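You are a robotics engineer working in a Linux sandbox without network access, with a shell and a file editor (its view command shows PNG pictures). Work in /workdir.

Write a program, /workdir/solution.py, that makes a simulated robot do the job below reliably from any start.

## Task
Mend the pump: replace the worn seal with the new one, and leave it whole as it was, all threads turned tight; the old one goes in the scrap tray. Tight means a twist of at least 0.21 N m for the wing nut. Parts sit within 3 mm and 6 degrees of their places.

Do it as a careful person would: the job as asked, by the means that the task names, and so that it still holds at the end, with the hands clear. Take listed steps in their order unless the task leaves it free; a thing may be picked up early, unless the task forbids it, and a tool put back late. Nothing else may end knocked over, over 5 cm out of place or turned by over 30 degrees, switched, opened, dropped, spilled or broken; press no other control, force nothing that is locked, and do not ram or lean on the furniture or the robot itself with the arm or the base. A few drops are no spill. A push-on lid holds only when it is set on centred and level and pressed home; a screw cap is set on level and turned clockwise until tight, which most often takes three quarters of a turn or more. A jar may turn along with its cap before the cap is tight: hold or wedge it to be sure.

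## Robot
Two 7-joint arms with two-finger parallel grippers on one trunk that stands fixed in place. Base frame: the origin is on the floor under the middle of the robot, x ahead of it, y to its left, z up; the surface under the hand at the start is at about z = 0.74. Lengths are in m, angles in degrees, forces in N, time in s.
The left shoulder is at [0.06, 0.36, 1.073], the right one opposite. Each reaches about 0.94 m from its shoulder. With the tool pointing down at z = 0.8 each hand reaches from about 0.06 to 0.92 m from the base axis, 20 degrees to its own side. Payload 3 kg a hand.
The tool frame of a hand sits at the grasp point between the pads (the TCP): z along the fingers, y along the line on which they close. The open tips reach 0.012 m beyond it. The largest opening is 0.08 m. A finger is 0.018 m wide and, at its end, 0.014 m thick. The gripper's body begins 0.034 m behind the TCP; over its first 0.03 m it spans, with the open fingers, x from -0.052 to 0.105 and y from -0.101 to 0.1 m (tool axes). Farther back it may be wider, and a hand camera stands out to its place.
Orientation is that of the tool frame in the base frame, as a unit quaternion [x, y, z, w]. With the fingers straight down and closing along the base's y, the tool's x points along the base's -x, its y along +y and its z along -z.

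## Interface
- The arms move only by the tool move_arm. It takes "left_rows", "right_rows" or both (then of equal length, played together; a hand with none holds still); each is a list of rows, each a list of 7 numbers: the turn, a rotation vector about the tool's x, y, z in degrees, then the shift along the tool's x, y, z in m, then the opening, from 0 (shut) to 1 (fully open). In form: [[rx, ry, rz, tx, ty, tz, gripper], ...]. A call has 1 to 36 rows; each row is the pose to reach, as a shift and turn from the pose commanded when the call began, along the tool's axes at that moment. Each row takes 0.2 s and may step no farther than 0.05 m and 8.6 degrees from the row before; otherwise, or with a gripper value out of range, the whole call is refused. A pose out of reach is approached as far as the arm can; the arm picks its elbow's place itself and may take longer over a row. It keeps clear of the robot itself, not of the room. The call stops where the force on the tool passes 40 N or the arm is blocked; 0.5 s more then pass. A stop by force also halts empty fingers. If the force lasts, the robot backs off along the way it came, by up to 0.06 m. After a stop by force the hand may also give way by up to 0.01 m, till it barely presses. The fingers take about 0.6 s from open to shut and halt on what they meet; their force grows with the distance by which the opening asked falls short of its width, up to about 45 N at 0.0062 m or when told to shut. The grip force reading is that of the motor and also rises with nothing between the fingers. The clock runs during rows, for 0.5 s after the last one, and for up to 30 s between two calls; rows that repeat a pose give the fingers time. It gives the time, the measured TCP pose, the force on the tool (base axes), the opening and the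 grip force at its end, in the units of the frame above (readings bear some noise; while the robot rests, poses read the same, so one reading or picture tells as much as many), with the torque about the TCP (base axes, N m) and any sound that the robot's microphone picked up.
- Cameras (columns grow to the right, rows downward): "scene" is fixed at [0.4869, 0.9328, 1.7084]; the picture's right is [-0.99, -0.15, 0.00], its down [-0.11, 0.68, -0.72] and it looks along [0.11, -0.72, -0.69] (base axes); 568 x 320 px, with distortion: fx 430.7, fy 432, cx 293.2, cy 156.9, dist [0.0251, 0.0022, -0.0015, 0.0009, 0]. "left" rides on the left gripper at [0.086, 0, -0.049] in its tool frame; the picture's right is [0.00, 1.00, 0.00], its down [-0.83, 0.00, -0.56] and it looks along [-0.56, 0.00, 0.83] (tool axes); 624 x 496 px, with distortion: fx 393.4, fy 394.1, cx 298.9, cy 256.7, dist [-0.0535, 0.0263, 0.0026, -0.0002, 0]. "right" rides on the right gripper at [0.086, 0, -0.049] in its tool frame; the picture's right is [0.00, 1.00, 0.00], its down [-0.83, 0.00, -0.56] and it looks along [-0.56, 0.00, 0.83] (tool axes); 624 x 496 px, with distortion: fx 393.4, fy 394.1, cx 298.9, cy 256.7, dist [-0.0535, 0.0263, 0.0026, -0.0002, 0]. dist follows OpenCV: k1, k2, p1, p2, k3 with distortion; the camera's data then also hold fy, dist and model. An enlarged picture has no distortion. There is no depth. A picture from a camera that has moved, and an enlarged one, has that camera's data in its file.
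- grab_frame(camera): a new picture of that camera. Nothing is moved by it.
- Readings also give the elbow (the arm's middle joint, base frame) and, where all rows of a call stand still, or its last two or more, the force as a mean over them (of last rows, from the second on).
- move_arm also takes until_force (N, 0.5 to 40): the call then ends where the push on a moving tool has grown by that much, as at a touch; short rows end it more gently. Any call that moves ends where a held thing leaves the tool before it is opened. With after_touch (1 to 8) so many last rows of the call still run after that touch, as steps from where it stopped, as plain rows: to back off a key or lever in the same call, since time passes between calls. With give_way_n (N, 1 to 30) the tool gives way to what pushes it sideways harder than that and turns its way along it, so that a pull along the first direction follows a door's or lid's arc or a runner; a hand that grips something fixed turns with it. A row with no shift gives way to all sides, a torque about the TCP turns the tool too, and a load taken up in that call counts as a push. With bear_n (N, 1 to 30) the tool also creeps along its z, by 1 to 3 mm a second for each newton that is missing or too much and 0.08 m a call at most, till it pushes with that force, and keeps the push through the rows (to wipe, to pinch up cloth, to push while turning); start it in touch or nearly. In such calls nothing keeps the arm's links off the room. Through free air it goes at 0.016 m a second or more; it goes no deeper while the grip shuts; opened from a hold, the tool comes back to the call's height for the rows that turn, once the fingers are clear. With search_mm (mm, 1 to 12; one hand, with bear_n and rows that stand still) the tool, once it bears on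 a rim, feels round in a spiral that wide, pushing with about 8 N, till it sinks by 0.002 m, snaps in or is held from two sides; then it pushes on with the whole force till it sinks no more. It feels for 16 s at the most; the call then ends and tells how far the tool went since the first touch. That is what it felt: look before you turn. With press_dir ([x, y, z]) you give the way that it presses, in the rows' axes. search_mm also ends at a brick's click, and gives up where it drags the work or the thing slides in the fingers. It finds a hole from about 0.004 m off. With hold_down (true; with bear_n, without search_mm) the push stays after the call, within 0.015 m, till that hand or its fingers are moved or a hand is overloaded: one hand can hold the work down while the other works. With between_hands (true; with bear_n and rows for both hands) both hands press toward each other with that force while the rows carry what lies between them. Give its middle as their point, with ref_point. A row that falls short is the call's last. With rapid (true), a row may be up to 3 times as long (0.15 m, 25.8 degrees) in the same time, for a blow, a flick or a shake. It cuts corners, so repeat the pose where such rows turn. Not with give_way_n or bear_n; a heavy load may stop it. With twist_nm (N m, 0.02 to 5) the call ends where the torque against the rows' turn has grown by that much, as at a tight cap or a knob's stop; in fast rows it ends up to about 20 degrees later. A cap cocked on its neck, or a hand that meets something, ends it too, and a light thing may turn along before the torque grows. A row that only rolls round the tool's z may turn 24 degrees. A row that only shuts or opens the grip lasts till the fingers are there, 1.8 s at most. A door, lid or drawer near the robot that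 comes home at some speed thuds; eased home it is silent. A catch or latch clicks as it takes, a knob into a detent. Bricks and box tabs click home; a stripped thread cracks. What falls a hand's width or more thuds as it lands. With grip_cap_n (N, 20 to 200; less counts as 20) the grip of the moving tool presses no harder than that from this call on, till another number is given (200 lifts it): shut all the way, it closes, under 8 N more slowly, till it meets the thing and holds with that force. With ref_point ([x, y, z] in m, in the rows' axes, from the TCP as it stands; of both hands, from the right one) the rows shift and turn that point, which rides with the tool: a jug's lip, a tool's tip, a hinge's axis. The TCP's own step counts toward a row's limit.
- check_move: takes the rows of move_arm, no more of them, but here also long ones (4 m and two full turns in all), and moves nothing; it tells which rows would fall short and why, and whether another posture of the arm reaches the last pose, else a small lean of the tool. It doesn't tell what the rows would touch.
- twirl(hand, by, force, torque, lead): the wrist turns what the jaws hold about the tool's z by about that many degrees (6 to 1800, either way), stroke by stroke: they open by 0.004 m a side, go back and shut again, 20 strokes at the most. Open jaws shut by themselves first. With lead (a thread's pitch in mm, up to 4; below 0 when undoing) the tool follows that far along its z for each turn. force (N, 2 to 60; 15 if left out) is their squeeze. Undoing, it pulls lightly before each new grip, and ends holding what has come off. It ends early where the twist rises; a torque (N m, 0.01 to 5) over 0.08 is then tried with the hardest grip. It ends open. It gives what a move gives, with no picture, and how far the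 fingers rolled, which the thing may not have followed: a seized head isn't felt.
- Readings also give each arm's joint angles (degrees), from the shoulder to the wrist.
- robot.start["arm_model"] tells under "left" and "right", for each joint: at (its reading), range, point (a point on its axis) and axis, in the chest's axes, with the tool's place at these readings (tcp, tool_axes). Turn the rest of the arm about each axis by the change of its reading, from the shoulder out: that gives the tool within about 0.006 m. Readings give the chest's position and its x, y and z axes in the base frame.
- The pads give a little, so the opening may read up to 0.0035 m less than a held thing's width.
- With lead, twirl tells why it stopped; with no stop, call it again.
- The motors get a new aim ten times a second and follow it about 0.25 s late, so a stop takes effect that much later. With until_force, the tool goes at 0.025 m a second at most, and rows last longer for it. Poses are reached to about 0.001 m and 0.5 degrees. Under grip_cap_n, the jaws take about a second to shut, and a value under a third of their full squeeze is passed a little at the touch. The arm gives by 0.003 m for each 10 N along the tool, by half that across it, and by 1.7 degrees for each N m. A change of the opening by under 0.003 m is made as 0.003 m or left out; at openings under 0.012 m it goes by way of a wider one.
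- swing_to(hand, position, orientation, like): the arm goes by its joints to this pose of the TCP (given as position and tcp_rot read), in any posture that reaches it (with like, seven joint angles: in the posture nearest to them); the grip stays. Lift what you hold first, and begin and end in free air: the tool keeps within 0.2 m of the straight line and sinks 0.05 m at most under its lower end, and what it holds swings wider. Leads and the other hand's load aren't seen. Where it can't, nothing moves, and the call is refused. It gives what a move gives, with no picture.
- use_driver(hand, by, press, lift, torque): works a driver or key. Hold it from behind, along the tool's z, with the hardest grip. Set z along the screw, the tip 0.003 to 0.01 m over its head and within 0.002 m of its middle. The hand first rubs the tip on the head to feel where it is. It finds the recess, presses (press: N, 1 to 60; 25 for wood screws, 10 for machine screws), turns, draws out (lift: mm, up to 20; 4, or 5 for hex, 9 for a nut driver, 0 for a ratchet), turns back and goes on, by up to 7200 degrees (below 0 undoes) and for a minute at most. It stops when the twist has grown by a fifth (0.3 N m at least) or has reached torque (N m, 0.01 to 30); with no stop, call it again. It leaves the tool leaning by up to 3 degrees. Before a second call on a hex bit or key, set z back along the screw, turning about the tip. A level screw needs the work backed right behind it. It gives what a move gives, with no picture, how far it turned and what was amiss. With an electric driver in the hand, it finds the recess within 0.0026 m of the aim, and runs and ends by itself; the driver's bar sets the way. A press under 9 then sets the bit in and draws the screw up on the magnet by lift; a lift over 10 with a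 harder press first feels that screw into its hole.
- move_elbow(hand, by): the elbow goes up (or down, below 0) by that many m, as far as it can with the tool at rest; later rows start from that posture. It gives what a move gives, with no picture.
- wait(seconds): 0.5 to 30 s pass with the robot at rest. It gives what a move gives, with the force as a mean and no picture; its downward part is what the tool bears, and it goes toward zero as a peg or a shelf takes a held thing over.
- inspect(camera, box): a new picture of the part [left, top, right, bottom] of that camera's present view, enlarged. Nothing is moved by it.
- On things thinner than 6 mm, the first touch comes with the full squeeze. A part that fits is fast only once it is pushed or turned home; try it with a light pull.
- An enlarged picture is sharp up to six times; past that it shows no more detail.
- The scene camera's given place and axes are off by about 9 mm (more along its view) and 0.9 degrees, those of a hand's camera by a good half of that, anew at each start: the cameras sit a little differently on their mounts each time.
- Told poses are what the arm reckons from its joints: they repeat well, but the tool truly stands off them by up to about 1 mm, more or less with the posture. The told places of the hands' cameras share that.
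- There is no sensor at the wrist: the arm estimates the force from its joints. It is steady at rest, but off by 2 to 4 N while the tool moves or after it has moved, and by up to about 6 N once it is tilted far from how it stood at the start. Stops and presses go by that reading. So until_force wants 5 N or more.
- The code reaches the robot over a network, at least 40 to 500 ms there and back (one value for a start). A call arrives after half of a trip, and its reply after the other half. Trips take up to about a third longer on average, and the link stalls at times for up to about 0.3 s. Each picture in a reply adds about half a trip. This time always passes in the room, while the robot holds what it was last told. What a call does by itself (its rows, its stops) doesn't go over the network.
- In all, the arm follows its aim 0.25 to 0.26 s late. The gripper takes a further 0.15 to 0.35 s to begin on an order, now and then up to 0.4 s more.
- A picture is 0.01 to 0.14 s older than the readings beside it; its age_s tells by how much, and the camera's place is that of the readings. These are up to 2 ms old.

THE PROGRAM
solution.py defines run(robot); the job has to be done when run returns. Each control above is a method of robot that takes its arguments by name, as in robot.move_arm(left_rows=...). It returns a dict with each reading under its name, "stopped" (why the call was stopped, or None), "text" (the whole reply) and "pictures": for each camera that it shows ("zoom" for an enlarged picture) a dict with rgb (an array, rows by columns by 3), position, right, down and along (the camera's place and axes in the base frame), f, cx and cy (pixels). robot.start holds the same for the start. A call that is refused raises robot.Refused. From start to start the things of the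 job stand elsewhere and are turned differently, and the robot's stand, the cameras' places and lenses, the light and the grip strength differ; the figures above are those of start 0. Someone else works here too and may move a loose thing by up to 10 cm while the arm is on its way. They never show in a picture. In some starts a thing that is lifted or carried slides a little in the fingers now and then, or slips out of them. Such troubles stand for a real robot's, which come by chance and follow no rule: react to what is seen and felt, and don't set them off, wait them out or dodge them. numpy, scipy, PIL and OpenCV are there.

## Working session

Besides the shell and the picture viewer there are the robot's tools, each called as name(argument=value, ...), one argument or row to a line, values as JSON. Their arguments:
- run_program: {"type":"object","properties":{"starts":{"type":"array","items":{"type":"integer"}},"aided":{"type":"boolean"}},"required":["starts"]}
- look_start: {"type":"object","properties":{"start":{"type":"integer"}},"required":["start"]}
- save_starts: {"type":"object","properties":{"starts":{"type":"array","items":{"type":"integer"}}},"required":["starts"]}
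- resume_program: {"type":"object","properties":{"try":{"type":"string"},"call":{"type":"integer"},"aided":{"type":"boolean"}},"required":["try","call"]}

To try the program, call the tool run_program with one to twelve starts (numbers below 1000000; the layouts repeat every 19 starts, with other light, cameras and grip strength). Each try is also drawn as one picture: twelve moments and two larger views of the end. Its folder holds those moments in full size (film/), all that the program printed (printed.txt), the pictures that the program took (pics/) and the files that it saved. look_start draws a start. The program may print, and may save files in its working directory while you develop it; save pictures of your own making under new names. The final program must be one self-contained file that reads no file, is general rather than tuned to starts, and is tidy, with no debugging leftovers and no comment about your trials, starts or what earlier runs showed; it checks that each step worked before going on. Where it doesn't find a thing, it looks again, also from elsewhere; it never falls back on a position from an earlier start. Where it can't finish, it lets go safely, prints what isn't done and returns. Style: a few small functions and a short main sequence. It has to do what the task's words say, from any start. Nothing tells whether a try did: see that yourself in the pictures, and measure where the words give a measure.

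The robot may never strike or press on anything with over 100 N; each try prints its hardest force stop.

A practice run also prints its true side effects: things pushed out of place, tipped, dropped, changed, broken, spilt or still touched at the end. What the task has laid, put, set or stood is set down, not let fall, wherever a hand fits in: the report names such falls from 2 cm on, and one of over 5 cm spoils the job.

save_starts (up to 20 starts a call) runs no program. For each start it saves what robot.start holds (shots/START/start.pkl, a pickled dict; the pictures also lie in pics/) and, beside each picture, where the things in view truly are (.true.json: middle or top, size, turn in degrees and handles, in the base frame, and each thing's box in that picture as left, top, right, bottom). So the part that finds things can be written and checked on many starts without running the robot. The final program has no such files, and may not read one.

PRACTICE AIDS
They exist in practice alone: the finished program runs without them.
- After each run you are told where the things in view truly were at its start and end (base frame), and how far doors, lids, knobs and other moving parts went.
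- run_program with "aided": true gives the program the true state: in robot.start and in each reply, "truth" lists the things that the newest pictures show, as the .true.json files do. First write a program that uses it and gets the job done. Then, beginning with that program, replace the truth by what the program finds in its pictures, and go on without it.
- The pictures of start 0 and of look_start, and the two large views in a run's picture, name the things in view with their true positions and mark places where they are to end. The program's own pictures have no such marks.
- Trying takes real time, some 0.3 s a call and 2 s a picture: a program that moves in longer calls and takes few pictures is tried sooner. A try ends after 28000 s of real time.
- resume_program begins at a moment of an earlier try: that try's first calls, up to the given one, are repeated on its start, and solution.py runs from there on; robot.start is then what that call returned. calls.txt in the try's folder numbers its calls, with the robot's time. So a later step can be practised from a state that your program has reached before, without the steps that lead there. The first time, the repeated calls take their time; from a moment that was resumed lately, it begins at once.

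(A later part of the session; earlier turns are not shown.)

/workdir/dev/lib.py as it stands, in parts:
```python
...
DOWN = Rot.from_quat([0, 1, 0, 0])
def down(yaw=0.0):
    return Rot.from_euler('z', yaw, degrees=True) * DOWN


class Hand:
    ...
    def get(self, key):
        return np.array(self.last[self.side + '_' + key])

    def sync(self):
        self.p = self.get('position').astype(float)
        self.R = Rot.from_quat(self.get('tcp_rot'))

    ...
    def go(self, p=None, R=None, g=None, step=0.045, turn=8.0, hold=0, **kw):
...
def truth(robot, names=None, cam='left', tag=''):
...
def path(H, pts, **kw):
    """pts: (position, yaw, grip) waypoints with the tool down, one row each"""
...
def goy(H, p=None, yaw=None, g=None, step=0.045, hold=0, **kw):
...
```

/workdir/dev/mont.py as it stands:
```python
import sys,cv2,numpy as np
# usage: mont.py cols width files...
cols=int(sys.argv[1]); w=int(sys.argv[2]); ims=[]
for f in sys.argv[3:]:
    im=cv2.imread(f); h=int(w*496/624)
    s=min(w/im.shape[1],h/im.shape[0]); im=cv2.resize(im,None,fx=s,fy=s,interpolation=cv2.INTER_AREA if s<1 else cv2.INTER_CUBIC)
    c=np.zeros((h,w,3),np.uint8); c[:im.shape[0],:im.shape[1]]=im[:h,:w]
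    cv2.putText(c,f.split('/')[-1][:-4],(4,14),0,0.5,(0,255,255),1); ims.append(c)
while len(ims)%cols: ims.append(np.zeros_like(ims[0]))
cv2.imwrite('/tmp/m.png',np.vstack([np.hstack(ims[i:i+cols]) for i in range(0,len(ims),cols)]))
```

```bash
cd /workdir/runs/010_start0; head -22 printed.txt | cut -c1-170; tail -1 calls.txt; python3 ../../dev/mont.py 3 500 h0.png hs.png h1.png h2.png h3.png h5.png
```

```text
 t=371.4 pos [0.5003 0.1616 0.7756] cmd [0.5    0.1605 0.7755] eul [ 0.2  0.  -0.2] F [-1.5 -0.1 -0.3] T [ 0.12 -0.24  0.09] gap 0.0179 gf 45.2 j7 -12.2 stopped None 
 t=376.7 pos [0.4495 0.0012 0.9193] cmd [0.45 0.   0.92] eul [  35.5  -89.5 -125.6] F [ 0.3 -0.1 -1.2] T [ 0.15 -0.15  0.18] gap 0.0179 gf 44.8 j7 -156.7 stopped None 
[  64.2   26.9  -41.   141.3  120.2   96.4 -156.7] [0.1951 0.205  1.3271]
 t=380.8 pos [ 0.4502 -0.1211  0.9201] cmd [ 0.45 -0.12  0.92] eul [180.  -89.8 -90. ] F [-0.3 -1.1 -0.2] T [ 0.2   0.55 -0.41] gap 0.048 gf 0.1 j7 -163.5 stopped None 
[  -0.4   18.2    5.3  145.1   94.1   87.3 -163.5] [ 0.2371 -0.3541  1.348 ]
  TRUTH h0 new seal [0.571, -0.064, 0.747] yaw 117.0 tilt 0 z [0.74, 0.754]; vaned impeller [0.449, -0.011, 0.919] yaw 179.0 tilt 89 z [0.889, 0.948]; impeller retainer [
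 t=384.4 pos [ 0.4496 -0.0366  0.9202] cmd [ 0.45   -0.0365  0.92  ] eul [135.  -89.9 -45. ] F [ 1.  -1.9  1.2] T [ 0.23  0.5  -0.43] gap 0.048 gf 0.0 j7 -163.4 stopped N
 t=386.3 pos [ 0.4497 -0.0368  0.9202] cmd [ 0.45   -0.0365  0.92  ] eul [135.  -89.8 -45. ] F [ 1.  -1.8  1.1] T [ 0.23  0.49 -0.43] gap 0.0 gf 30.7 j7 -163.4 stopped No
  TRUTH h1 new seal [0.571, -0.064, 0.747] yaw 117.0 tilt 0 z [0.74, 0.754]; vaned impeller [0.449, -0.012, 0.919] yaw 179.0 tilt 89 z [0.889, 0.948]; impeller retainer [
pull t=387.8 pos [ 0.45   -0.0391  0.9202] cmd [ 0.45   -0.0385  0.92  ] eul [135.  -89.8 -45. ] F [ 1.7 -1.2  0.2] T [ 0.23  0.57 -0.36] gap 0.0 gf 30.5 j7 -163.4 stoppe
      L [0.4491, 0.0011, 0.9191] [-0.7, 0.0, -0.7]
pull t=388.9 pos [ 0.4501 -0.0407  0.9201] cmd [ 0.45   -0.0405  0.92  ] eul [135.  -89.9 -45. ] F [ 1.6 -1.  -0.6] T [ 0.34  0.57 -0.35] gap 0.0 gf 31.0 j7 -163.4 stoppe
      L [0.4491, 0.0011, 0.9191] [-0.8, 0.1, -0.5]
pull t=389.9 pos [ 0.4495 -0.0428  0.9202] cmd [ 0.45   -0.0425  0.92  ] eul [135.  -89.8 -45. ] F [ 1.1 -0.1 -0.8] T [ 0.35  0.59 -0.48] gap 0.0 gf 30.6 j7 -163.4 stoppe
      L [0.4491, 0.0011, 0.919] [-0.8, 0.0, -0.5]
pull t=390.9 pos [ 0.4497 -0.0448  0.9202] cmd [ 0.45   -0.0445  0.92  ] eul [135.  -89.9 -45. ] F [ 0.4 -1.  -1.2] T [ 0.37  0.55 -0.44] gap 0.0 gf 30.5 j7 -163.4 stoppe
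      L [0.4491, 0.0011, 0.9191] [-0.7, -0.1, -0.6]
pull t=391.9 pos [ 0.4503 -0.0471  0.9199] cmd [ 0.45   -0.0465  0.92  ] eul [135.  -89.9 -45. ] F [-0.5 -1.  -1.5] T [ 0.38  0.52 -0.52] gap 0.0 gf 30.6 j7 -163.4 stoppe
      L [0.4491, 0.0011, 0.9191] [-0.7, 0.1, -0.6]
pull t=393.0 pos [ 0.4497 -0.0492  0.92  ] cmd [ 0.45   -0.0485  0.92  ] eul [135.  -89.8 -45. ] F [ 0.8 -0.2 -0.8] T [ 0.22  0.57 -0.39] gap 0.0 gf 30.8 j7 -163.4 stoppe
      L [0.4491, 0.0011, 0.9191] [-0.9, 0.1, -0.5]
pull t=394.0 pos [ 0.4497 -0.051   0.92  ] cmd [ 0.45   -0.0505  0.92  ] eul [135.  -89.8 -45. ] F [-0.2 -0.2  1. ] T [ 0.06  0.6  -0.5 ] gap 0.0 gf 30.8 j7 -163.4 stoppe
161 435.1 s grab_frame
```

View /tmp/m.png

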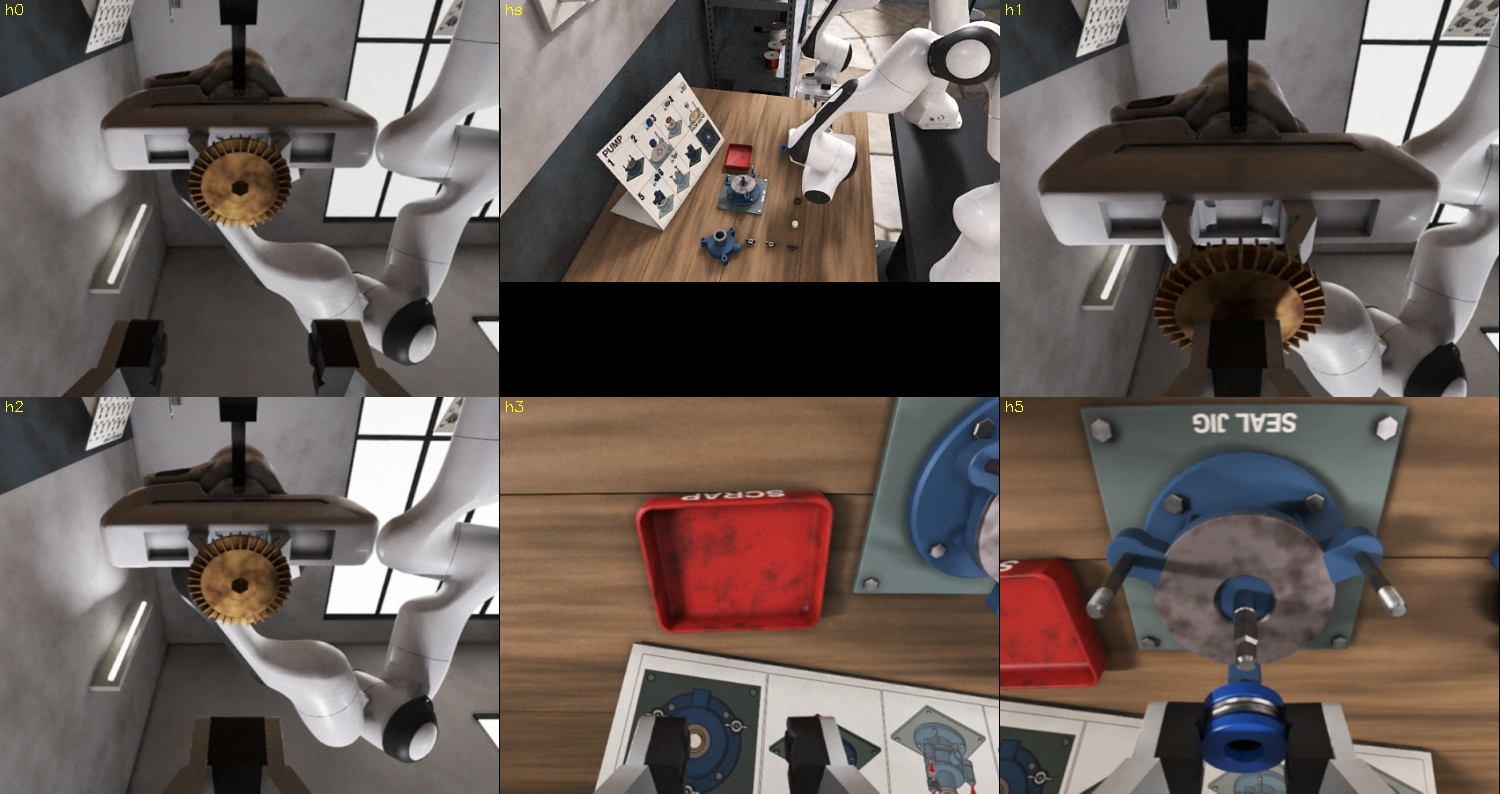

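```bash
cd /workdir && cat > dev/e1.py <<'EOF'
def run(robot):
    L = Hand(robot, 'left'); L.yaw = 0
    R = Hand(robot, 'right')
    c = np.array([0.6757, 0.160, 0.0])
    L.p = c + [0, 0, 0.87]; L.R = down(0); L.g = 0
    q = np.array([0.50, 0.1605, 0.0])
    m = np.array([0.45, 0.0, 0.92])
    L.go(m, Rot.from_euler('x', -90, degrees=True) * down(-90))
    R.go(m + [0, -0.12, 0], Rot.from_euler('x', 90, degrees=True) * down(90), 0.6)
    truth(robot, ['impeller', 'worn'], cam='right', tag='h0')
    R.go(m + [0, -0.045, 0]); R.go(m + [0, -0.0365, 0], step=0.003)
    R.go(g=0); print(R.get('finger_gap'))
    truth(robot, ['impeller', 'worn'], cam='right', tag='h1')
    for k in range(10):
        R.go(R.p + [0, -0.002, 0]); print(R.get('position'), R.get('wrist_force'), R.get('finger_gap'), 'L', R.last['left_position'], R.last['left_wrist_force'], R.last.get('sound'))
    R.go(m + [0, -0.12, 0])
    truth(robot, ['impeller', 'worn'], cam='right', tag='h2')
EOF
cat dev/lib.py dev/e1.py > solution.py
```

```text
(no output)
```

resume_program(
  try="runs/008_start0",
  call=105,
  aided=true,
)

```text
start 0: the program ran to its end; ended at 378 s after 19 calls; force stops 0; side effects: ps worn is still touched; ps impeller is still touched; picture: runs/011_start0/film.png
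truly, at the start (base frame, m): new seal middle [0.571, -0.064, 0.747], turned 117.0 degrees; three eared casing middle [0.676, 0.16, 0.823], turned -90.0 degrees; impeller retainer middle [0.675, 0.16, 0.828], turned -90.0 degrees; wing nut middle [0.726, 0.16, 0.826], turned -90.0 degrees; wing nut middle [0.653, 0.206, 0.826], turned -90.0 degrees; wing nut middle [0.653, 0.114, 0.826], turned -90.0 degrees; scrap top [0.723, 0.007, 0.744], turned -88.0 degrees; scrap tray middle [0.723, 0.007, 0.751], turned -88.0 degrees; leaflet middle [0.931, 0.111, 0.873], turned -102.0 degrees
truly, at the end (base frame, m): new seal middle [0.571, -0.064, 0.747], turned 117.0 degrees; vaned impeller middle [0.449, -0.009, 0.92], turned 179.0 degrees; three eared casing middle [0.701, 0.359, 0.771], turned -90.0 degrees; impeller retainer middle [0.5, 0.25, 0.747], turned -90.0 degrees; wing nut middle [0.62, 0.331, 0.748], turned 0.0 degrees; wing nut middle [0.5, 0.33, 0.748], turned 0.0 degrees; wing nut middle [0.561, 0.331, 0.748], turned 0.0 degrees; worn seal middle [0.45, -0.109, 0.919], turned 179.0 degrees; scrap top [0.723, 0.007, 0.744], turned -88.0 degrees; scrap tray middle [0.723, 0.007, 0.751], turned -88.0 degrees
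  TRUTH h0 vaned impeller [0.449, -0.009, 0.919] yaw 179.0 tilt 90 z [0.89, 0.949]; worn seal [0.449, -0.025, 0.92] yaw 180.0 tilt 90 z [0.907, 0.932]
0.023
  TRUTH h1 vaned impeller [0.449, -0.009, 0.92] yaw 179.0 tilt 90 z [0.89, 0.949]; worn seal [0.45, -0.025, 0.919] yaw 179.0 tilt 90 z [0.907, 0.932]
[ 0.4499 -0.039   0.92  ] [-1.8 -2.9  0.1] 0.023 L [0.4494, 0.002, 0.9195] [-1.2, 0.5, -1.3] None
[ 0.45   -0.0411  0.9201] [-0.7 -2.4 -0.8] 0.023 L [0.4494, 0.002, 0.9195] [-1.3, 0.5, -1.5] None
[ 0.4494 -0.0429  0.9199] [-1.  -1.9 -1.1] 0.023 L [0.4493, 0.002, 0.9195] [-1.2, 0.5, -1.5] None
[ 0.4499 -0.0449  0.9199] [-0.5 -1.8 -2.1] 0.023 L [0.4494, 0.002, 0.9195] [-1.2, 0.5, -1.5] None
[ 0.4501 -0.0469  0.9199] [-1.2 -1.9 -1.4] 0.023 L [0.4494, 0.002, 0.9195] [-1.3, 0.5, -1.5] None
[ 0.4497 -0.0492  0.9199] [-1.5 -1.4 -0.3] 0.023 L [0.4493, 0.002, 0.9195] [-1.3, 0.4, -1.3] None
[ 0.4498 -0.0508  0.9199] [-1.2 -1.5  0. ] 0.023 L [0.4494, 0.002, 0.9195] [-1.2, 0.4, -1.4] None
[ 0.4501 -0.0529  0.92  ] [-0.9 -0.2 -0.7] 0.023 L [0.4494, 0.002, 0.9195] [-1.2, 0.5, -1.4] None
[ 0.4495 -0.0551  0.92  ] [-0.5 -0.3 -1.1] 0.023 L [0.4493, 0.002, 0.9195] [-1.2, 0.5, -1.4] None
[ 0.4498 -0.0571  0.9199] [-1.1 -0.6 -1.4] 0.023 L [0.4494, 0.002, 0.9195] [-1.2, 0.4, -1.4] None
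  TRUTH h2 vaned impeller [0.449, -0.009, 0.92] yaw 179.0 tilt 90 z [0.89, 0.949]; worn seal [0.45, -0.109, 0.919] yaw 179.0 tilt 90 z [0.907, 0.932]
```

```bash
cd /workdir && cat > dev/e1.py <<'EOF'
def run(robot):
    L = Hand(robot, 'left'); L.yaw = 0
    c = np.array([0.6757, 0.160, 0.0])
    L.p = c + [0, 0, 0.87]; L.R = down(0); L.g = 0
    q = np.array([0.50, 0.1605, 0.0])
    goy(L, q + [0, 0, 0.87]); goy(L, q + [0, 0, 0.78])
    for mode in ['touch', 'touch', 'twist', 'shear']:
        goy(L, q + [0, 0, 0.765], step=0.001, until_force=5); print(mode, L.get('position'), L.get('wrist_force'))
        if mode in ('twist', 'shear'):
            goy(L, L.p - [0, 0, 0.002]); print(L.get('wrist_force'))
            if mode == 'twist':
                goy(L, yaw=20); goy(L, yaw=0)
            else:
                goy(L, L.p + [0.004, 0, 0], step=0.002)
        goy(L, q + [0, 0, 0.79], step=0.005)
        goy(L, q + [0.09, 0, 0.85])
        t = truth(robot, ['impeller', 'worn'], cam='right', tag=mode)
        t = truth(robot, ['impeller', 'worn'], cam='left', tag=mode)
        if any('worn' in a['name'] and a['centre'][2] < 0.76 for a in t): break
        goy(L, q + [0, 0, 0.85]); goy(L, q + [0, 0, 0.78])
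EOF
cat dev/lib.py dev/e1.py > solution.py
```

```text
(no output)
```

resume_program(
  try="runs/008_start0",
  call=105,
  aided=true,
)

```text
start 0: the program ran to its end; ended at 400 s after 35 calls; force stops 0; side effects: ps impeller is still touched; picture: runs/012_start0/film.png
truly, at the start (base frame, m): new seal middle [0.571, -0.064, 0.747], turned 117.0 degrees; three eared casing middle [0.676, 0.16, 0.823], turned -90.0 degrees; impeller retainer middle [0.675, 0.16, 0.828], turned -90.0 degrees; wing nut middle [0.726, 0.16, 0.826], turned -90.0 degrees; wing nut middle [0.653, 0.206, 0.826], turned -90.0 degrees; wing nut middle [0.653, 0.114, 0.826], turned -90.0 degrees; scrap top [0.723, 0.007, 0.744], turned -88.0 degrees; scrap tray middle [0.723, 0.007, 0.751], turned -88.0 degrees; leaflet middle [0.931, 0.111, 0.873], turned -102.0 degrees
truly, at the end (base frame, m): new seal middle [0.571, -0.064, 0.747], turned 117.0 degrees; vaned impeller middle [0.5, 0.16, 0.769], turned -90.0 degrees; three eared casing middle [0.701, 0.359, 0.771], turned -90.0 degrees; impeller retainer middle [0.5, 0.25, 0.747], turned -90.0 degrees; wing nut middle [0.62, 0.331, 0.748], turned 0.0 degrees; wing nut middle [0.5, 0.33, 0.748], turned 0.0 degrees; wing nut middle [0.561, 0.331, 0.748], turned 0.0 degrees; scrap top [0.723, 0.007, 0.744], turned -88.0 degrees; scrap tray middle [0.723, 0.007, 0.751], turned -88.0 degrees; leaflet middle [0.931, 0.111, 0.873], turned -102.0 degrees
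touch [0.5002 0.1621 0.7736] [-1.6  0.2  0.8]
  TRUTH touch vaned impeller [0.589, 0.161, 0.839] yaw -90.0 tilt 0 z [0.83, 0.849]; impeller retainer [0.5, 0.25, 0.747] yaw -90.0 tilt 0 z [0.74, 0.753]
  TRUTH touch vaned impeller [0.589, 0.161, 0.839] yaw -90.0 tilt 0 z [0.83, 0.849]; impeller retainer [0.5, 0.25, 0.747] yaw -90.0 tilt 0 z [0.74, 0.753]
touch [0.4996 0.16   0.7738] [-1.1  0.4  0.8]
  TRUTH touch vaned impeller [0.59, 0.161, 0.839] yaw -90.0 tilt 0 z [0.83, 0.849]; impeller retainer [0.5, 0.25, 0.747] yaw -90.0 tilt 0 z [0.74, 0.753]
  TRUTH touch vaned impeller [0.59, 0.161, 0.839] yaw -90.0 tilt 0 z [0.83, 0.849]; impeller retainer [0.5, 0.25, 0.747] yaw -90.0 tilt 0 z [0.74, 0.753]
twist [0.5003 0.1609 0.7737] [-0.8 -0.8  0.1]
[-2.2 -0.3  5.5]
  TRUTH twist vaned impeller [0.589, 0.161, 0.839] yaw -90.0 tilt 0 z [0.83, 0.849]; impeller retainer [0.5, 0.25, 0.747] yaw -90.0 tilt 0 z [0.74, 0.753]
  TRUTH twist vaned impeller [0.589, 0.161, 0.839] yaw -90.0 tilt 0 z [0.83, 0.849]; impeller retainer [0.5, 0.25, 0.747] yaw -90.0 tilt 0 z [0.74, 0.753]
shear [0.5001 0.1606 0.7737] [-0.6  0.6  1. ]
[-2.7  1.   6.6]
  TRUTH shear vaned impeller [0.59, 0.16, 0.839] yaw -90.0 tilt 0 z [0.83, 0.848]; impeller retainer [0.5, 0.25, 0.747] yaw -90.0 tilt 0 z [0.74, 0.753]
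  TRUTH shear vaned impeller [0.59, 0.16, 0.84] yaw -90.0 tilt 0 z [0.83, 0.849]; impeller retainer [0.5, 0.25, 0.747] yaw -90.0 tilt 0 z [0.74, 0.753]
```

```bash
cd /workdir && sed -i "s/goy(L, q + \[0.09, 0, 0.85\])/goy(L, q + [0.03, 0, 0.87])/; /cam='right', tag=mode/d" dev/e1.py && cat dev/lib.py dev/e1.py > solution.py
```

```text
(no output)
```

resume_program(
  try="runs/008_start0",
  call=105,
  aided=true,
)

```text
start 0: the program ran to its end; ended at 395 s after 31 calls; force stops 0; side effects: ps impeller is still touched; picture: runs/013_start0/film.png
truly, at the start (base frame, m): new seal middle [0.571, -0.064, 0.747], turned 117.0 degrees; three eared casing middle [0.676, 0.16, 0.823], turned -90.0 degrees; impeller retainer middle [0.675, 0.16, 0.828], turned -90.0 degrees; wing nut middle [0.726, 0.16, 0.826], turned -90.0 degrees; wing nut middle [0.653, 0.206, 0.826], turned -90.0 degrees; wing nut middle [0.653, 0.114, 0.826], turned -90.0 degrees; scrap top [0.723, 0.007, 0.744], turned -88.0 degrees; scrap tray middle [0.723, 0.007, 0.751], turned -88.0 degrees; leaflet middle [0.931, 0.111, 0.873], turned -102.0 degrees
truly, at the end (base frame, m): new seal middle [0.571, -0.064, 0.747], turned 117.0 degrees; vaned impeller middle [0.499, 0.161, 0.769], turned -90.0 degrees; three eared casing middle [0.701, 0.359, 0.771], turned -90.0 degrees; impeller retainer middle [0.5, 0.25, 0.747], turned -90.0 degrees; wing nut middle [0.62, 0.331, 0.748], turned 0.0 degrees; wing nut middle [0.5, 0.33, 0.748], turned 0.0 degrees; wing nut middle [0.561, 0.331, 0.748], turned 0.0 degrees; scrap top [0.723, 0.007, 0.744], turned -88.0 degrees; scrap tray middle [0.723, 0.007, 0.751], turned -88.0 degrees; leaflet middle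 [0.931, 0.111, 0.873], turned -102.0 degrees
touch [0.5002 0.1621 0.7736] [-1.6  0.2  0.8]
  TRUTH touch vaned impeller [0.529, 0.161, 0.859] yaw -90.0 tilt 0 z [0.85, 0.869]; impeller retainer [0.5, 0.25, 0.747] yaw -90.0 tilt 0 z [0.74, 0.753]
touch [0.4995 0.1605 0.7738] [-0.6  0.  -1.2]
  TRUTH touch vaned impeller [0.53, 0.161, 0.859] yaw -90.0 tilt 0 z [0.849, 0.868]; impeller retainer [0.5, 0.25, 0.747] yaw -90.0 tilt 0 z [0.74, 0.753]
twist [0.5003 0.1604 0.7738] [-0.6  0.1  1.6]
[-1.8  0.5  7.2]
  TRUTH twist vaned impeller [0.53, 0.161, 0.859] yaw -89.0 tilt 0 z [0.85, 0.869]; impeller retainer [0.5, 0.25, 0.747] yaw -90.0 tilt 0 z [0.74, 0.753]
shear [0.5    0.1598 0.7738] [0.7 1.  0.2]
[-0.9  1.   5.6]
  TRUTH shear vaned impeller [0.529, 0.161, 0.859] yaw -90.0 tilt 0 z [0.849, 0.868]; impeller retainer [0.5, 0.25, 0.747] yaw -90.0 tilt 0 z [0.74, 0.753]
```

```bash
cd /workdir && cat > dev/e1.py <<'EOF'
def run(robot):
    L = Hand(robot, 'left'); L.yaw = 0
    c = np.array([0.6757, 0.160, 0.0])
    L.p = c + [0, 0, 0.87]; L.R = down(0); L.g = 0
    q = np.array([0.50, 0.1605, 0.0])
    goy(L, q + [0, 0, 0.87]); goy(L, q + [0, 0, 0.78])
    for mode, depth in [('shear', 0.004), ('shear', 0.006), ('twist', 0.006), ('shear', 0.009)]:
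        goy(L, q + [0, 0, 0.765], step=0.001, until_force=5)
        goy(L, L.p - [0, 0, depth], step=0.002); print(mode, L.get('position'), L.get('wrist_force'))
        if mode == 'twist':
            goy(L, yaw=20); goy(L, yaw=0)
        else:
            for k in range(4):
                goy(L, L.p + [0, 0.003, 0], step=0.002); print('  ', L.get('position'), L.get('wrist_force'))
        goy(L, L.p + [0, 0, 0.02], step=0.005)
        goy(L, q + [0.03, 0, 0.87])
        t = truth(robot, ['vaned', 'worn'], cam='left', tag=mode)
        if any('worn' in a['name'] and a['centre'][2] < 0.76 for a in t): break
        goy(L, q + [0, 0, 0.85]); goy(L, q + [0, 0, 0.78])
EOF
cat dev/lib.py dev/e1.py > solution.py
```

```text
(no output)
```

resume_program(
  try="runs/008_start0",
  call=105,
  aided=true,
)

```text
start 0: the program ran to its end; ended at 415 s after 44 calls; force stops 0; side effects: ps impeller is still touched; picture: runs/014_start0/film.png
truly, at the start (base frame, m): new seal middle [0.571, -0.064, 0.747], turned 117.0 degrees; three eared casing middle [0.676, 0.16, 0.823], turned -90.0 degrees; impeller retainer middle [0.675, 0.16, 0.828], turned -90.0 degrees; wing nut middle [0.726, 0.16, 0.826], turned -90.0 degrees; wing nut middle [0.653, 0.206, 0.826], turned -90.0 degrees; wing nut middle [0.653, 0.114, 0.826], turned -90.0 degrees; scrap top [0.723, 0.007, 0.744], turned -88.0 degrees; scrap tray middle [0.723, 0.007, 0.751], turned -88.0 degrees; leaflet middle [0.931, 0.111, 0.873], turned -102.0 degrees
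truly, at the end (base frame, m): new seal middle [0.571, -0.064, 0.747], turned 117.0 degrees; vaned impeller middle [0.5, 0.161, 0.77], turned -89.0 degrees; three eared casing middle [0.701, 0.359, 0.771], turned -90.0 degrees; impeller retainer middle [0.5, 0.25, 0.747], turned -90.0 degrees; wing nut middle [0.62, 0.331, 0.748], turned 0.0 degrees; wing nut middle [0.5, 0.33, 0.748], turned 0.0 degrees; wing nut middle [0.561, 0.331, 0.748], turned 0.0 degrees; scrap top [0.723, 0.007, 0.744], turned -88.0 degrees; scrap tray middle [0.723, 0.007, 0.751], turned -88.0 degrees; leaflet middle [0.931, 0.111, 0.873], turned -102.0 degrees
shear [0.5002 0.1612 0.7737] [-2.3  1.2 11. ]
   [0.5006 0.1627 0.7737] [ 0.  -2.7  9.5]
   [0.5015 0.1656 0.7736] [-0.6 -3.9  8.7]
   [0.5011 0.169  0.7738] [-0.8 -4.1  7.8]
   [0.5016 0.172  0.7737] [-1.4 -4.8  8.4]
  TRUTH shear vaned impeller [0.529, 0.161, 0.859] yaw -90.0 tilt 0 z [0.849, 0.868]
shear [0.5001 0.1611 0.7736] [-5.   2.9 17.5]
   [0.5002 0.1614 0.7736] [-2.7 -3.5 16.2]
   [0.5007 0.1641 0.7737] [-1.2 -4.9 14.7]
   [0.5011 0.1672 0.7736] [-0.7 -4.4 15.2]
   [0.5014 0.1701 0.7735] [-2.5 -4.6 15.8]
  TRUTH shear vaned impeller [0.53, 0.161, 0.859] yaw -90.0 tilt 0 z [0.85, 0.869]
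twist [0.5002 0.1599 0.7737] [-4.8  2.3 16.8]
  TRUTH twist vaned impeller [0.53, 0.162, 0.859] yaw -89.0 tilt 0 z [0.85, 0.869]
shear [0.5006 0.1611 0.7731] [-5.7  3.1 21.2]
   [0.5006 0.1611 0.7731] [-4.3 -3.4 21.2]
   [0.502  0.164  0.7729] [-1.7 -4.7 19.4]
   [0.5018 0.1669 0.773 ] [-1.6 -5.3 18.8]
   [0.5024 0.1695 0.7731] [-2.4 -6.1 19.5]
  TRUTH shear vaned impeller [0.529, 0.16, 0.86] yaw -89.0 tilt 0 z [0.85, 0.869]
```

```bash
cd /workdir && cat > dev/e1.py <<'EOF'
def say(L, tag=''):
    print(tag, L.get('position'), 'cmdz %.4f' % L.p[2], L.get('wrist_force'), 'Tz', L.get('wrist_torque')[2], 'gap', L.get('finger_gap'), L.last.get('sound', ''), (L.last['stopped'] or '')[:60])


def press(L, xy, z0, z1, step=0.002):
    goy(L, [*xy, z0], hold=1)
    goy(L, [*xy, z1], step=step, until_force=6); say(L, 'touch')
    for k in range(5):
        goy(L, [*xy, L.p[2] - 0.002]); say(L, '   ')


def run(robot):
    L = Hand(robot, 'left'); L.yaw = 0
    c = np.array([0.6757, 0.160, 0.0])
    L.p = c + [0, 0, 0.86]; L.R = down(0); L.g = 0
    press(L, c[:2], 0.85, 0.80)
    goy(L, L.get('position'), g=0.42); goy(L, c + [0, 0, 0.87])
    truth(robot, ['new'], tag='a1')
    q = np.array([0.5005, 0.163, 0.0])
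    goy(L, q + [0, 0, 0.87], 4); goy(L, q + [0, 0, 0.785]); goy(L, q + [0, 0, 0.775], step=0.005); goy(L, g=0); say(L, 'imp')
    goy(L, q + [0, 0, 0.80], step=0.005); goy(L, q + [0, 0, 0.87]); goy(L, c + [0, 0, 0.87], 0)
    truth(robot, ['vaned', 'worn'], tag='a2')
    press(L, c[:2], 0.856, 0.815)
    goy(L, L.get('position'), g=0.4); goy(L, c + [0, 0, 0.87])
    truth(robot, ['vaned'], tag='a3')
    q = np.array([0.5005, 0.25, 0.0])
    goy(L, q + [0, 0, 0.87]); goy(L, q + [0, 0, 0.765]); goy(L, q + [0, 0, 0.7545], step=0.005); goy(L, g=0); say(L, 'ret')
    goy(L, q + [0, 0, 0.87]); goy(L, c + [0, 0, 0.87], 0)
    press(L, c[:2], 0.852, 0.83)
    goy(L, L.get('position'), g=0.4); goy(L, c + [0, 0, 0.87])
    truth(robot, ['retainer'], tag='a4')
    q = np.array([0.7007, 0.3593, 0.0])
    goy(L, q + [0, 0, 0.87], g=0.6); goy(L, q + [0, 0, 0.80]); goy(L, q + [0, 0, 0.79], step=0.005); goy(L, g=0); say(L, 'cas')
    goy(L, q + [0, 0, 0.90]); goy(L, c + [0, 0, 0.90], 0)
    press(L, c[:2], 0.89, 0.835)
    goy(L, L.get('position'), g=0.6); goy(L, c + [0, 0, 0.90])
    truth(robot, ['casing'], tag='a5')
    q = np.array([0.5001, 0.33, 0.0])
    goy(L, q + [0, 0, 0.89], g=0.25); goy(L, q + [0, 0, 0.765]); goy(L, q + [0, 0, 0.7545], step=0.005); goy(L, g=0); say(L, 'nut')
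    n = np.array([0.6537, 0.2061, 0])
    goy(L, q + [0, 0, 0.87]); goy(L, n + [0, 0, 0.87], 90)
    goy(L, n + [0, 0, 0.85], hold=1)
    truth(robot, ['nut'], tag='a6')
    goy(L, n + [0, 0, 0.835], step=0.001, until_force=5); say(L, 'nut touch')
EOF
cat dev/lib.py dev/e1.py > solution.py
```

```text
(no output)
```

resume_program(
  try="runs/010_start0",
  call=160,
  aided=true,
)

```text
start 0: the program ran to its end; ended at 542 s after 69 calls; force stops 0; side effects: ps nut is still touched; picture: runs/015_start0/film.png
truly, at the start (base frame, m): new seal middle [0.571, -0.064, 0.747], turned 117.0 degrees; three eared casing middle [0.676, 0.16, 0.823], turned -90.0 degrees; impeller retainer middle [0.675, 0.16, 0.828], turned -90.0 degrees; wing nut middle [0.726, 0.16, 0.826], turned -90.0 degrees; wing nut middle [0.653, 0.206, 0.826], turned -90.0 degrees; wing nut middle [0.653, 0.114, 0.826], turned -90.0 degrees; scrap top [0.723, 0.007, 0.744], turned -88.0 degrees; scrap tray middle [0.723, 0.007, 0.751], turned -88.0 degrees; leaflet middle [0.931, 0.111, 0.873], turned -102.0 degrees
truly, at the end (base frame, m): three eared casing middle [0.677, 0.16, 0.823], turned -90.0 degrees; impeller retainer middle [0.675, 0.16, 0.83], turned -89.0 degrees; wing nut middle [0.62, 0.331, 0.748], turned 0.0 degrees; wing nut middle [0.653, 0.206, 0.832], turned 90.0 degrees; wing nut middle [0.561, 0.331, 0.748], turned 0.0 degrees; worn seal middle [0.499, 0.161, 0.747], turned -89.0 degrees; scrap top [0.723, 0.006, 0.744], turned -88.0 degrees; scrap tray middle [0.723, 0.006, 0.751], turned -88.0 degrees; leaflet middle [0.931, 0.111, 0.873], turned -102.0 degrees
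 0.3] Tz 0.15 gap 0.0179  
  TRUTH a2 vaned impeller [0.675, 0.16, 0.858] yaw -93.0 tilt 0 z [0.848, 0.867]
touch [0.6765 0.1602 0.823 ] cmdz 0.8230 [-0.9  0.3  1.2] Tz 0.2 gap 0.0179  stopped in row 20 (left hand): the force on the tool changed
    [0.6762 0.1602 0.823 ] cmdz 0.8210 [-0.1  0.6  4.7] Tz 0.2 gap 0.0179  
    [0.6762 0.1602 0.823 ] cmdz 0.8190 [-0.9  1.   8.6] Tz 0.19 gap 0.0179  
    [0.6762 0.1602 0.823 ] cmdz 0.8170 [-2.8  1.2 13. ] Tz 0.2 gap 0.0179  
    [0.6762 0.1602 0.823 ] cmdz 0.8150 [-4.3  1.7 16.7] Tz 0.2 gap 0.0179  
    [0.6762 0.1602 0.823 ] cmdz 0.8130 [-6.   2.6 21. ] Tz 0.2 gap 0.0179  
  TRUTH a3 vaned impeller [0.675, 0.16, 0.812] yaw -93.0 tilt 0 z [0.803, 0.821]
ret [0.5002 0.2503 0.7546] cmdz 0.7545 [-0.6  0.1  0.7] Tz 0.23 gap 0.0172  
touch [0.6752 0.1597 0.8376] cmdz 0.8376 [ 0.  -1.7  0.8] Tz 0.28 gap 0.0172  stopped in row 10 (left hand): the force on the tool changed
    [0.6754 0.1596 0.8376] cmdz 0.8356 [-0.7 -1.8  4.4] Tz 0.28 gap 0.0172  
    [0.6757 0.1598 0.8375] cmdz 0.8336 [-2.1 -2.3  8.4] Tz 0.28 gap 0.0172  
    [0.6757 0.1599 0.8375] cmdz 0.8316 [-4.8 -0.6 13.1] Tz 0.28 gap 0.0172  
    [0.6757 0.1599 0.8374] cmdz 0.8296 [-6.8  0.2 17.1] Tz 0.28 gap 0.0172  
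    [0.6757 0.1598 0.8375] cmdz 0.8276 [-8.5  0.6 21.4] Tz 0.29 gap 0.0172  
  TRUTH a4 impeller retainer [0.675, 0.16, 0.83] yaw -89.0 tilt 0 z [0.823, 0.836]
cas [0.7003 0.3598 0.7923] cmdz 0.7900 [-1.2 -1.5  0.2] Tz 0.18 gap 0.0371  
touch [0.6756 0.1604 0.8442] cmdz 0.8442 [-0.2 -0.1 -4.5] Tz 0.1 gap 0.0371  stopped in row 26 (left hand): the force on the tool changed
    [0.6758 0.1604 0.8442] cmdz 0.8422 [ 0.1 -0.5 -2.5] Tz 0.07 gap 0.0371  
    [0.676  0.1603 0.8441] cmdz 0.8402 [-2.3 -0.9  3.2] Tz -0.03 gap 0.0371  
    [0.6761 0.1602 0.844 ] cmdz 0.8382 [-0.1  0.6  9.6] Tz 0.07 gap 0.0371  
    [0.6765 0.16   0.844 ] cmdz 0.8362 [-5.1  1.2  9.8] Tz -0.31 gap 0.0371  
    [0.6766 0.1601 0.8439] cmdz 0.8342 [-4.   2.3 13.7] Tz -0.27 gap 0.0371  
  TRUTH a5 three eared casing [0.677, 0.16, 0.823] yaw -90.0 tilt 0 z [0.792, 0.854]
nut [0.4996 0.3303 0.7552] cmdz 0.7545 [-0.8 -1.2  1.2] Tz 0.11 gap 0.0109  
  TRUTH a6 wing nut [0.62, 0.331, 0.748] yaw 0.0 tilt 0 z [0.74, 0.757]; wing nut [0.653, 0.206, 0.843] yaw 90.0 tilt 1 z [0.834, 0.852]; wing nut [0.561, 0.331, 0.748] yaw 0.0 tilt 0 z [0.74, 0.757]
nut touch [0.6538 0.2055 0.8396] cmdz 0.8396 [-0.2 -0.8  0.3] Tz 0.13 gap 0.0109  stopped in row 13 (left hand): the force on the tool changed
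```

```bash
cd /workdir/runs/015_start0; head -20 printed.txt | cut -c1-170; tail -1 calls.txt
```

```text
touch [0.6747 0.1596 0.8048] cmdz 0.8048 [-1.7  0.6 -0.6] Tz 0.15 gap 0.0218  stopped in row 25 (left hand): the force on the tool changed
    [0.6756 0.1599 0.8046] cmdz 0.8028 [-3.1 -0.3  3. ] Tz 0.18 gap 0.0218  
    [0.6756 0.1599 0.8046] cmdz 0.8008 [-4.   1.4  6.3] Tz 0.15 gap 0.0218  
    [0.6757 0.16   0.8046] cmdz 0.7988 [-6.2  2.  11.8] Tz 0.14 gap 0.0218  
    [0.6757 0.16   0.8046] cmdz 0.7968 [-8.5  2.5 16. ] Tz 0.16 gap 0.0218  
    [0.6757 0.16   0.8046] cmdz 0.7948 [-11.9   2.8  21.4] Tz 0.14 gap 0.0218  
  TRUTH a1 new seal [0.676, 0.16, 0.796] yaw 111.0 tilt 0 z [0.789, 0.803]
imp [0.5008 0.1635 0.7741] cmdz 0.7750 [0.1 0.7 0.3] Tz 0.15 gap 0.0179  
  TRUTH a2 vaned impeller [0.675, 0.16, 0.858] yaw -93.0 tilt 0 z [0.848, 0.867]
touch [0.6765 0.1602 0.823 ] cmdz 0.8230 [-0.9  0.3  1.2] Tz 0.2 gap 0.0179  stopped in row 20 (left hand): the force on the tool changed
    [0.6762 0.1602 0.823 ] cmdz 0.8210 [-0.1  0.6  4.7] Tz 0.2 gap 0.0179  
    [0.6762 0.1602 0.823 ] cmdz 0.8190 [-0.9  1.   8.6] Tz 0.19 gap 0.0179  
    [0.6762 0.1602 0.823 ] cmdz 0.8170 [-2.8  1.2 13. ] Tz 0.2 gap 0.0179  
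    [0.6762 0.1602 0.823 ] cmdz 0.8150 [-4.3  1.7 16.7] Tz 0.2 gap 0.0179  
    [0.6762 0.1602 0.823 ] cmdz 0.8130 [-6.   2.6 21. ] Tz 0.2 gap 0.0179  
  TRUTH a3 vaned impeller [0.675, 0.16, 0.812] yaw -93.0 tilt 0 z [0.803, 0.821]
ret [0.5002 0.2503 0.7546] cmdz 0.7545 [-0.6  0.1  0.7] Tz 0.23 gap 0.0172  
touch [0.6752 0.1597 0.8376] cmdz 0.8376 [ 0.  -1.7  0.8] Tz 0.28 gap 0.0172  stopped in row 10 (left hand): the force on the tool changed
    [0.6754 0.1596 0.8376] cmdz 0.8356 [-0.7 -1.8  4.4] Tz 0.28 gap 0.0172  
    [0.6757 0.1598 0.8375] cmdz 0.8336 [-2.1 -2.3  8.4] Tz 0.28 gap 0.0172  
229 541.5 s move_arm
```

```bash
cd /workdir && cat > dev/e1.py <<'EOF'
def say(L, tag=''):
    print(tag, L.get('position'), 'cmdz %.4f' % L.p[2], 'yaw %.1f' % (Rot.from_quat(L.get('tcp_rot')) * DOWN.inv()).as_euler('zyx', degrees=True)[0], L.get('wrist_force'), 'Tz', L.get('wrist_torque')[2], 'gap', L.get('finger_gap'), L.last.get('sound', ''), (L.last['stopped'] or '')[:90])


def run(robot):
    L = Hand(robot, 'left'); L.yaw = 90; L.R = down(90); L.g = 0
    P = lambda z: [0.6537, 0.2061, z]
    z = 0.8396
    for k in range(16):
        path(L, [(P(z - 0.001 - 0.0005 * i / 8), 90 - 22.5 * i, 0) for i in range(1, 9)], twist_nm=0.35)
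        z -= 0.0005
        if k < 2 or k > 10: say(L, 'stroke %d' % k)
        if L.last['stopped']:
            truth(robot, ['nut'])
            break
        if k < 2:
            goy(L, P(z + 0.003), hold=1); say(L, '  pull')
        path(L, [(P(z), -90, 0), (P(z), -90, 0.25), (P(z + 0.018), -90, 0.25)] + [(P(z + 0.018), -90 + 22.5 * i, 0.25) for i in range(1, 9)]
             + [(P(z + 0.018), 90, 0.25), (P(z), 90, 0.25), (P(z), 90, 0.25), (P(z), 90, 0)])
    for k in range(6):
        goy(L, P(z), yaw=L.yaw - 2); say(L, 'more')
    truth(robot, ['nut'], tag='tight')
EOF
cat dev/lib.py dev/e1.py > solution.py; sed -n '200,212p' runs/015_start0/calls.txt
```

```text
200 492.6 s move_arm
201 493.6 s move_arm
202 495.2 s move_arm
203 496.4 s move_arm
204 496.7 s grab_frame
205 498.7 s move_arm
206 499.9 s move_arm
207 501.4 s move_arm
208 503.3 s move_arm
209 505.5 s move_arm
210 507.3 s move_arm
211 508.5 s move_arm
212 514.5 s move_arm
```

resume_program(
  try="runs/015_start0",
  call=229,
  aided=true,
)

```text
start 0: the program ran to its end; ended at 640 s after 35 calls; force stops 0; side effects: ps nut is still touched; picture: runs/016_start0/film.png
truly, at the start (base frame, m): new seal middle [0.571, -0.064, 0.747], turned 117.0 degrees; three eared casing middle [0.676, 0.16, 0.823], turned -90.0 degrees; impeller retainer middle [0.675, 0.16, 0.828], turned -90.0 degrees; wing nut middle [0.726, 0.16, 0.826], turned -90.0 degrees; wing nut middle [0.653, 0.206, 0.826], turned -90.0 degrees; wing nut middle [0.653, 0.114, 0.826], turned -90.0 degrees; scrap top [0.723, 0.007, 0.744], turned -88.0 degrees; scrap tray middle [0.723, 0.007, 0.751], turned -88.0 degrees; leaflet middle [0.931, 0.111, 0.873], turned -102.0 degrees
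truly, at the end (base frame, m): three eared casing middle [0.677, 0.16, 0.823], turned -90.0 degrees; wing nut middle [0.62, 0.331, 0.748], turned 0.0 degrees; wing nut middle [0.653, 0.206, 0.826], turned 72.0 degrees; wing nut middle [0.561, 0.331, 0.748], turned 0.0 degrees; worn seal middle [0.499, 0.161, 0.747], turned -89.0 degrees; scrap top [0.723, 0.006, 0.744], turned -88.0 degrees; scrap tray middle [0.723, 0.006, 0.751], turned -88.0 degrees; leaflet middle [0.931, 0.111, 0.873], turned -102.0 degrees
stroke 0 [0.6535 0.2065 0.8392] cmdz 0.8381 yaw -90.5 [-0.2 -0.2  3.1] Tz 0.24 gap 0.0109  
  pull [0.6535 0.2065 0.8392] cmdz 0.8421 yaw -90.3 [ 3.3 -1.1 -5.5] Tz 0.21 gap 0.0109  
stroke 1 [0.6534 0.2056 0.8387] cmdz 0.8376 yaw -90.3 [-0.7 -2.5  0.4] Tz 0.08 gap 0.0109  
  pull [0.6534 0.2056 0.8387] cmdz 0.8416 yaw -90.2 [ 2.7 -3.1 -7. ] Tz 0.09 gap 0.0109  
stroke 11 [0.6534 0.2056 0.8332] cmdz 0.8326 yaw -90.2 [ 1.8 -2.1  2.3] Tz 0.22 gap 0.0109  
stroke 12 [0.6535 0.2064 0.8336] cmdz 0.8336 yaw 72.4 [-0.8  0.4 -0.1] Tz 0.2 gap 0.0109  stopped in row 3 (left hand): the torque grew by the amount asked; the commanded pose is n
  TRUTH  wing nut [0.62, 0.331, 0.748] yaw 0.0 tilt 0 z [0.74, 0.757]; wing nut [0.653, 0.206, 0.826] yaw 75.0 tilt 0 z [0.818, 0.835]; wing nut [0.561, 0.331, 0.748] yaw 0.0 tilt 0 z [0.74, 0.757]
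more [0.6535 0.2064 0.8336] cmdz 0.8331 yaw 70.9 [-1.9  0.3  1.3] Tz 0.32 gap 0.0109  
more [0.6535 0.2063 0.8336] cmdz 0.8331 yaw 68.7 [-1.8  0.8  2. ] Tz 0.36 gap 0.0109  
more [0.6535 0.2062 0.8336] cmdz 0.8331 yaw 67.0 [-1.4  0.3  3.4] Tz 0.41 gap 0.0109  
more [0.6536 0.2063 0.8335] cmdz 0.8331 yaw 64.8 [-2.  -0.4  3.1] Tz 0.45 gap 0.0113  
more [0.6536 0.2065 0.8335] cmdz 0.8331 yaw 62.9 [-3.3  0.   4. ] Tz 0.41 gap 0.0113  
more [0.6537 0.2066 0.8335] cmdz 0.8331 yaw 60.8 [-1.6  1.4  3.5] Tz 0.41 gap 0.0117  
  TRUTH tight wing nut [0.62, 0.331, 0.748] yaw 0.0 tilt 0 z [0.74, 0.757]; wing nut [0.653, 0.206, 0.826] yaw 73.0 tilt 0 z [0.818, 0.835]; wing nut [0.561, 0.331, 0.748] yaw 0.0 tilt 0 z [0.74, 0.757]
```

```bash
cd /workdir && tail -12 runs/016_start0/calls.txt | head -5; cat > dev/e1.py <<'EOF'
def tz(robot, L, n=4):
    v = [robot.wait(seconds=0.5)['left_wrist_torque'][2] for _ in range(n)]
    return '%.2f+-%.2f' % (np.mean(v), np.std(v))


def nutyaw(robot):
    return [t['yaw'] for t in robot.grab_frame(camera='left')['truth'] if 'nut' in t['name'] and t['centre'][2] > 0.8]


def run(robot):
    L = Hand(robot, 'left'); L.sync(); L.yaw = 60.4; L.R = down(L.yaw); L.g = 0
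    P = lambda z: [0.6537, 0.2061, z]
    L.p = np.array(P(0.8331))
    goy(L, g=0.25); goy(L, P(0.86)); goy(L, yaw=110)
    for y in (100, 90, 80, 73):
        goy(L, yaw=y); print('free', tz(robot, L), end='; ')
    goy(L, P(0.8405), hold=1); goy(L, g=0); print('gap', L.get('finger_gap'), tz(robot, L))
    for k in range(22):
        goy(L, yaw=L.yaw - 2)
        print('%.0f' % L.yaw, '%.1f' % (Rot.from_quat(L.get('tcp_rot')) * DOWN.inv()).as_euler('zyx', degrees=True)[0], L.get('wrist_torque')[2], tz(robot, L), L.get('finger_gap'), nutyaw(robot), L.last.get('sound', ''), [k for k in L.last if 'ound' in k or 'hear' in k])
EOF
cat dev/lib.py dev/e1.py > solution.py
```

```text
253 624.1 s move_arm
254 627.0 s move_arm
255 631.8 s move_arm
256 633.1 s move_arm
257 633.4 s grab_frame
```

resume_program(
  try="runs/016_start0",
  call=263,
  aided=true,
)

```text
start 0: the program ran to its end; ended at 828 s after 161 calls; force stops 0; side effects: ps nut is still touched; picture: runs/017_start0/film.png
truly, at the start (base frame, m): new seal middle [0.571, -0.064, 0.747], turned 117.0 degrees; three eared casing middle [0.676, 0.16, 0.823], turned -90.0 degrees; impeller retainer middle [0.675, 0.16, 0.828], turned -90.0 degrees; wing nut middle [0.726, 0.16, 0.826], turned -90.0 degrees; wing nut middle [0.653, 0.206, 0.826], turned -90.0 degrees; wing nut middle [0.653, 0.114, 0.826], turned -90.0 degrees; scrap top [0.723, 0.007, 0.744], turned -88.0 degrees; scrap tray middle [0.723, 0.007, 0.751], turned -88.0 degrees; leaflet middle [0.931, 0.111, 0.873], turned -102.0 degrees
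truly, at the end (base frame, m): three eared casing middle [0.677, 0.16, 0.823], turned -90.0 degrees; wing nut middle [0.62, 0.331, 0.748], turned 0.0 degrees; wing nut middle [0.653, 0.206, 0.826], turned 30.0 degrees; wing nut middle [0.561, 0.331, 0.748], turned 0.0 degrees; worn seal middle [0.499, 0.161, 0.747], turned -89.0 degrees; scrap top [0.723, 0.006, 0.744], turned -88.0 degrees; scrap tray middle [0.723, 0.006, 0.751], turned -88.0 degrees; leaflet middle [0.931, 0.111, 0.873], turned -102.0 degrees
free 0.04+-0.01; free 0.14+-0.01; free 0.12+-0.00; free 0.15+-0.00; gap 0.002 0.11+-0.02
71 71.4 0.5 0.33+-0.04 0.002 [71.0]  []
69 69.6 0.53 0.36+-0.08 0.002 [70.0]  []
67 67.7 0.61 0.41+-0.05 0.002 [68.0]  []
65 65.9 0.62 0.43+-0.08 0.002 [66.0]  []
63 63.7 0.69 0.50+-0.09 0.0023 [64.0]  []
61 61.8 0.67 0.49+-0.08 0.0023 [62.0]  []
59 59.7 0.75 0.48+-0.08 0.0023 [60.0]  []
57 58.0 0.63 0.48+-0.09 0.002 [58.0]  []
55 56.0 0.72 0.47+-0.08 0.0023 [56.0]  []
53 54.1 0.73 0.50+-0.08 0.0023 [54.0]  []
51 52.0 0.76 0.50+-0.06 0.0023 [52.0]  []
49 49.9 0.73 0.53+-0.06 0.0023 [50.0]  []
47 47.9 0.75 0.55+-0.05 0.0023 [48.0]  []
45 46.1 0.77 0.55+-0.06 0.0023 [46.0]  []
43 44.1 0.88 0.64+-0.09 0.0023 [44.0]  []
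41 41.9 0.91 0.65+-0.08 0.0023 [42.0]  []
39 39.8 0.89 0.62+-0.08 0.0023 [40.0]  []
37 37.9 0.81 0.61+-0.07 0.0023 [38.0]  []
35 35.9 0.89 0.64+-0.07 0.0023 [36.0]  []
33 33.8 0.78 0.57+-0.06 0.0023 [34.0]  []
31 32.0 0.73 0.53+-0.07 0.0023 [32.0]  []
29 29.8 0.76 0.57+-0.08 0.0023 [30.0]  []
```

```bash
cd /workdir && tail -3 runs/017_start0/calls.txt; cat > dev/e1.py <<'EOF'
def run(robot):
    L = Hand(robot, 'left'); L.sync(); L.yaw = 60.4; L.R = down(L.yaw); L.g = 0
    P = lambda z: [0.6537, 0.2061, z]
    L.p = np.array(P(0.8331))
    goy(L, g=0.25); goy(L, P(0.86)); goy(L, yaw=110)
    goy(L, yaw=73, hold=0)
    goy(L, P(0.8405), hold=1); goy(L, g=0)
    base = set(L.last)
    for k in range(16):
        goy(L, yaw=L.yaw - 10)
        print('%.0f' % L.yaw, '%.1f' % (Rot.from_quat(L.get('tcp_rot')) * DOWN.inv()).as_euler('zyx', degrees=True)[0], L.get('wrist_torque')[2], L.get('finger_gap'), {k: L.last[k] for k in set(L.last) - base})
EOF
cat dev/lib.py dev/e1.py > solution.py
```

```text
422 826.3 s wait
423 827.6 s wait
424 828.0 s grab_frame
```

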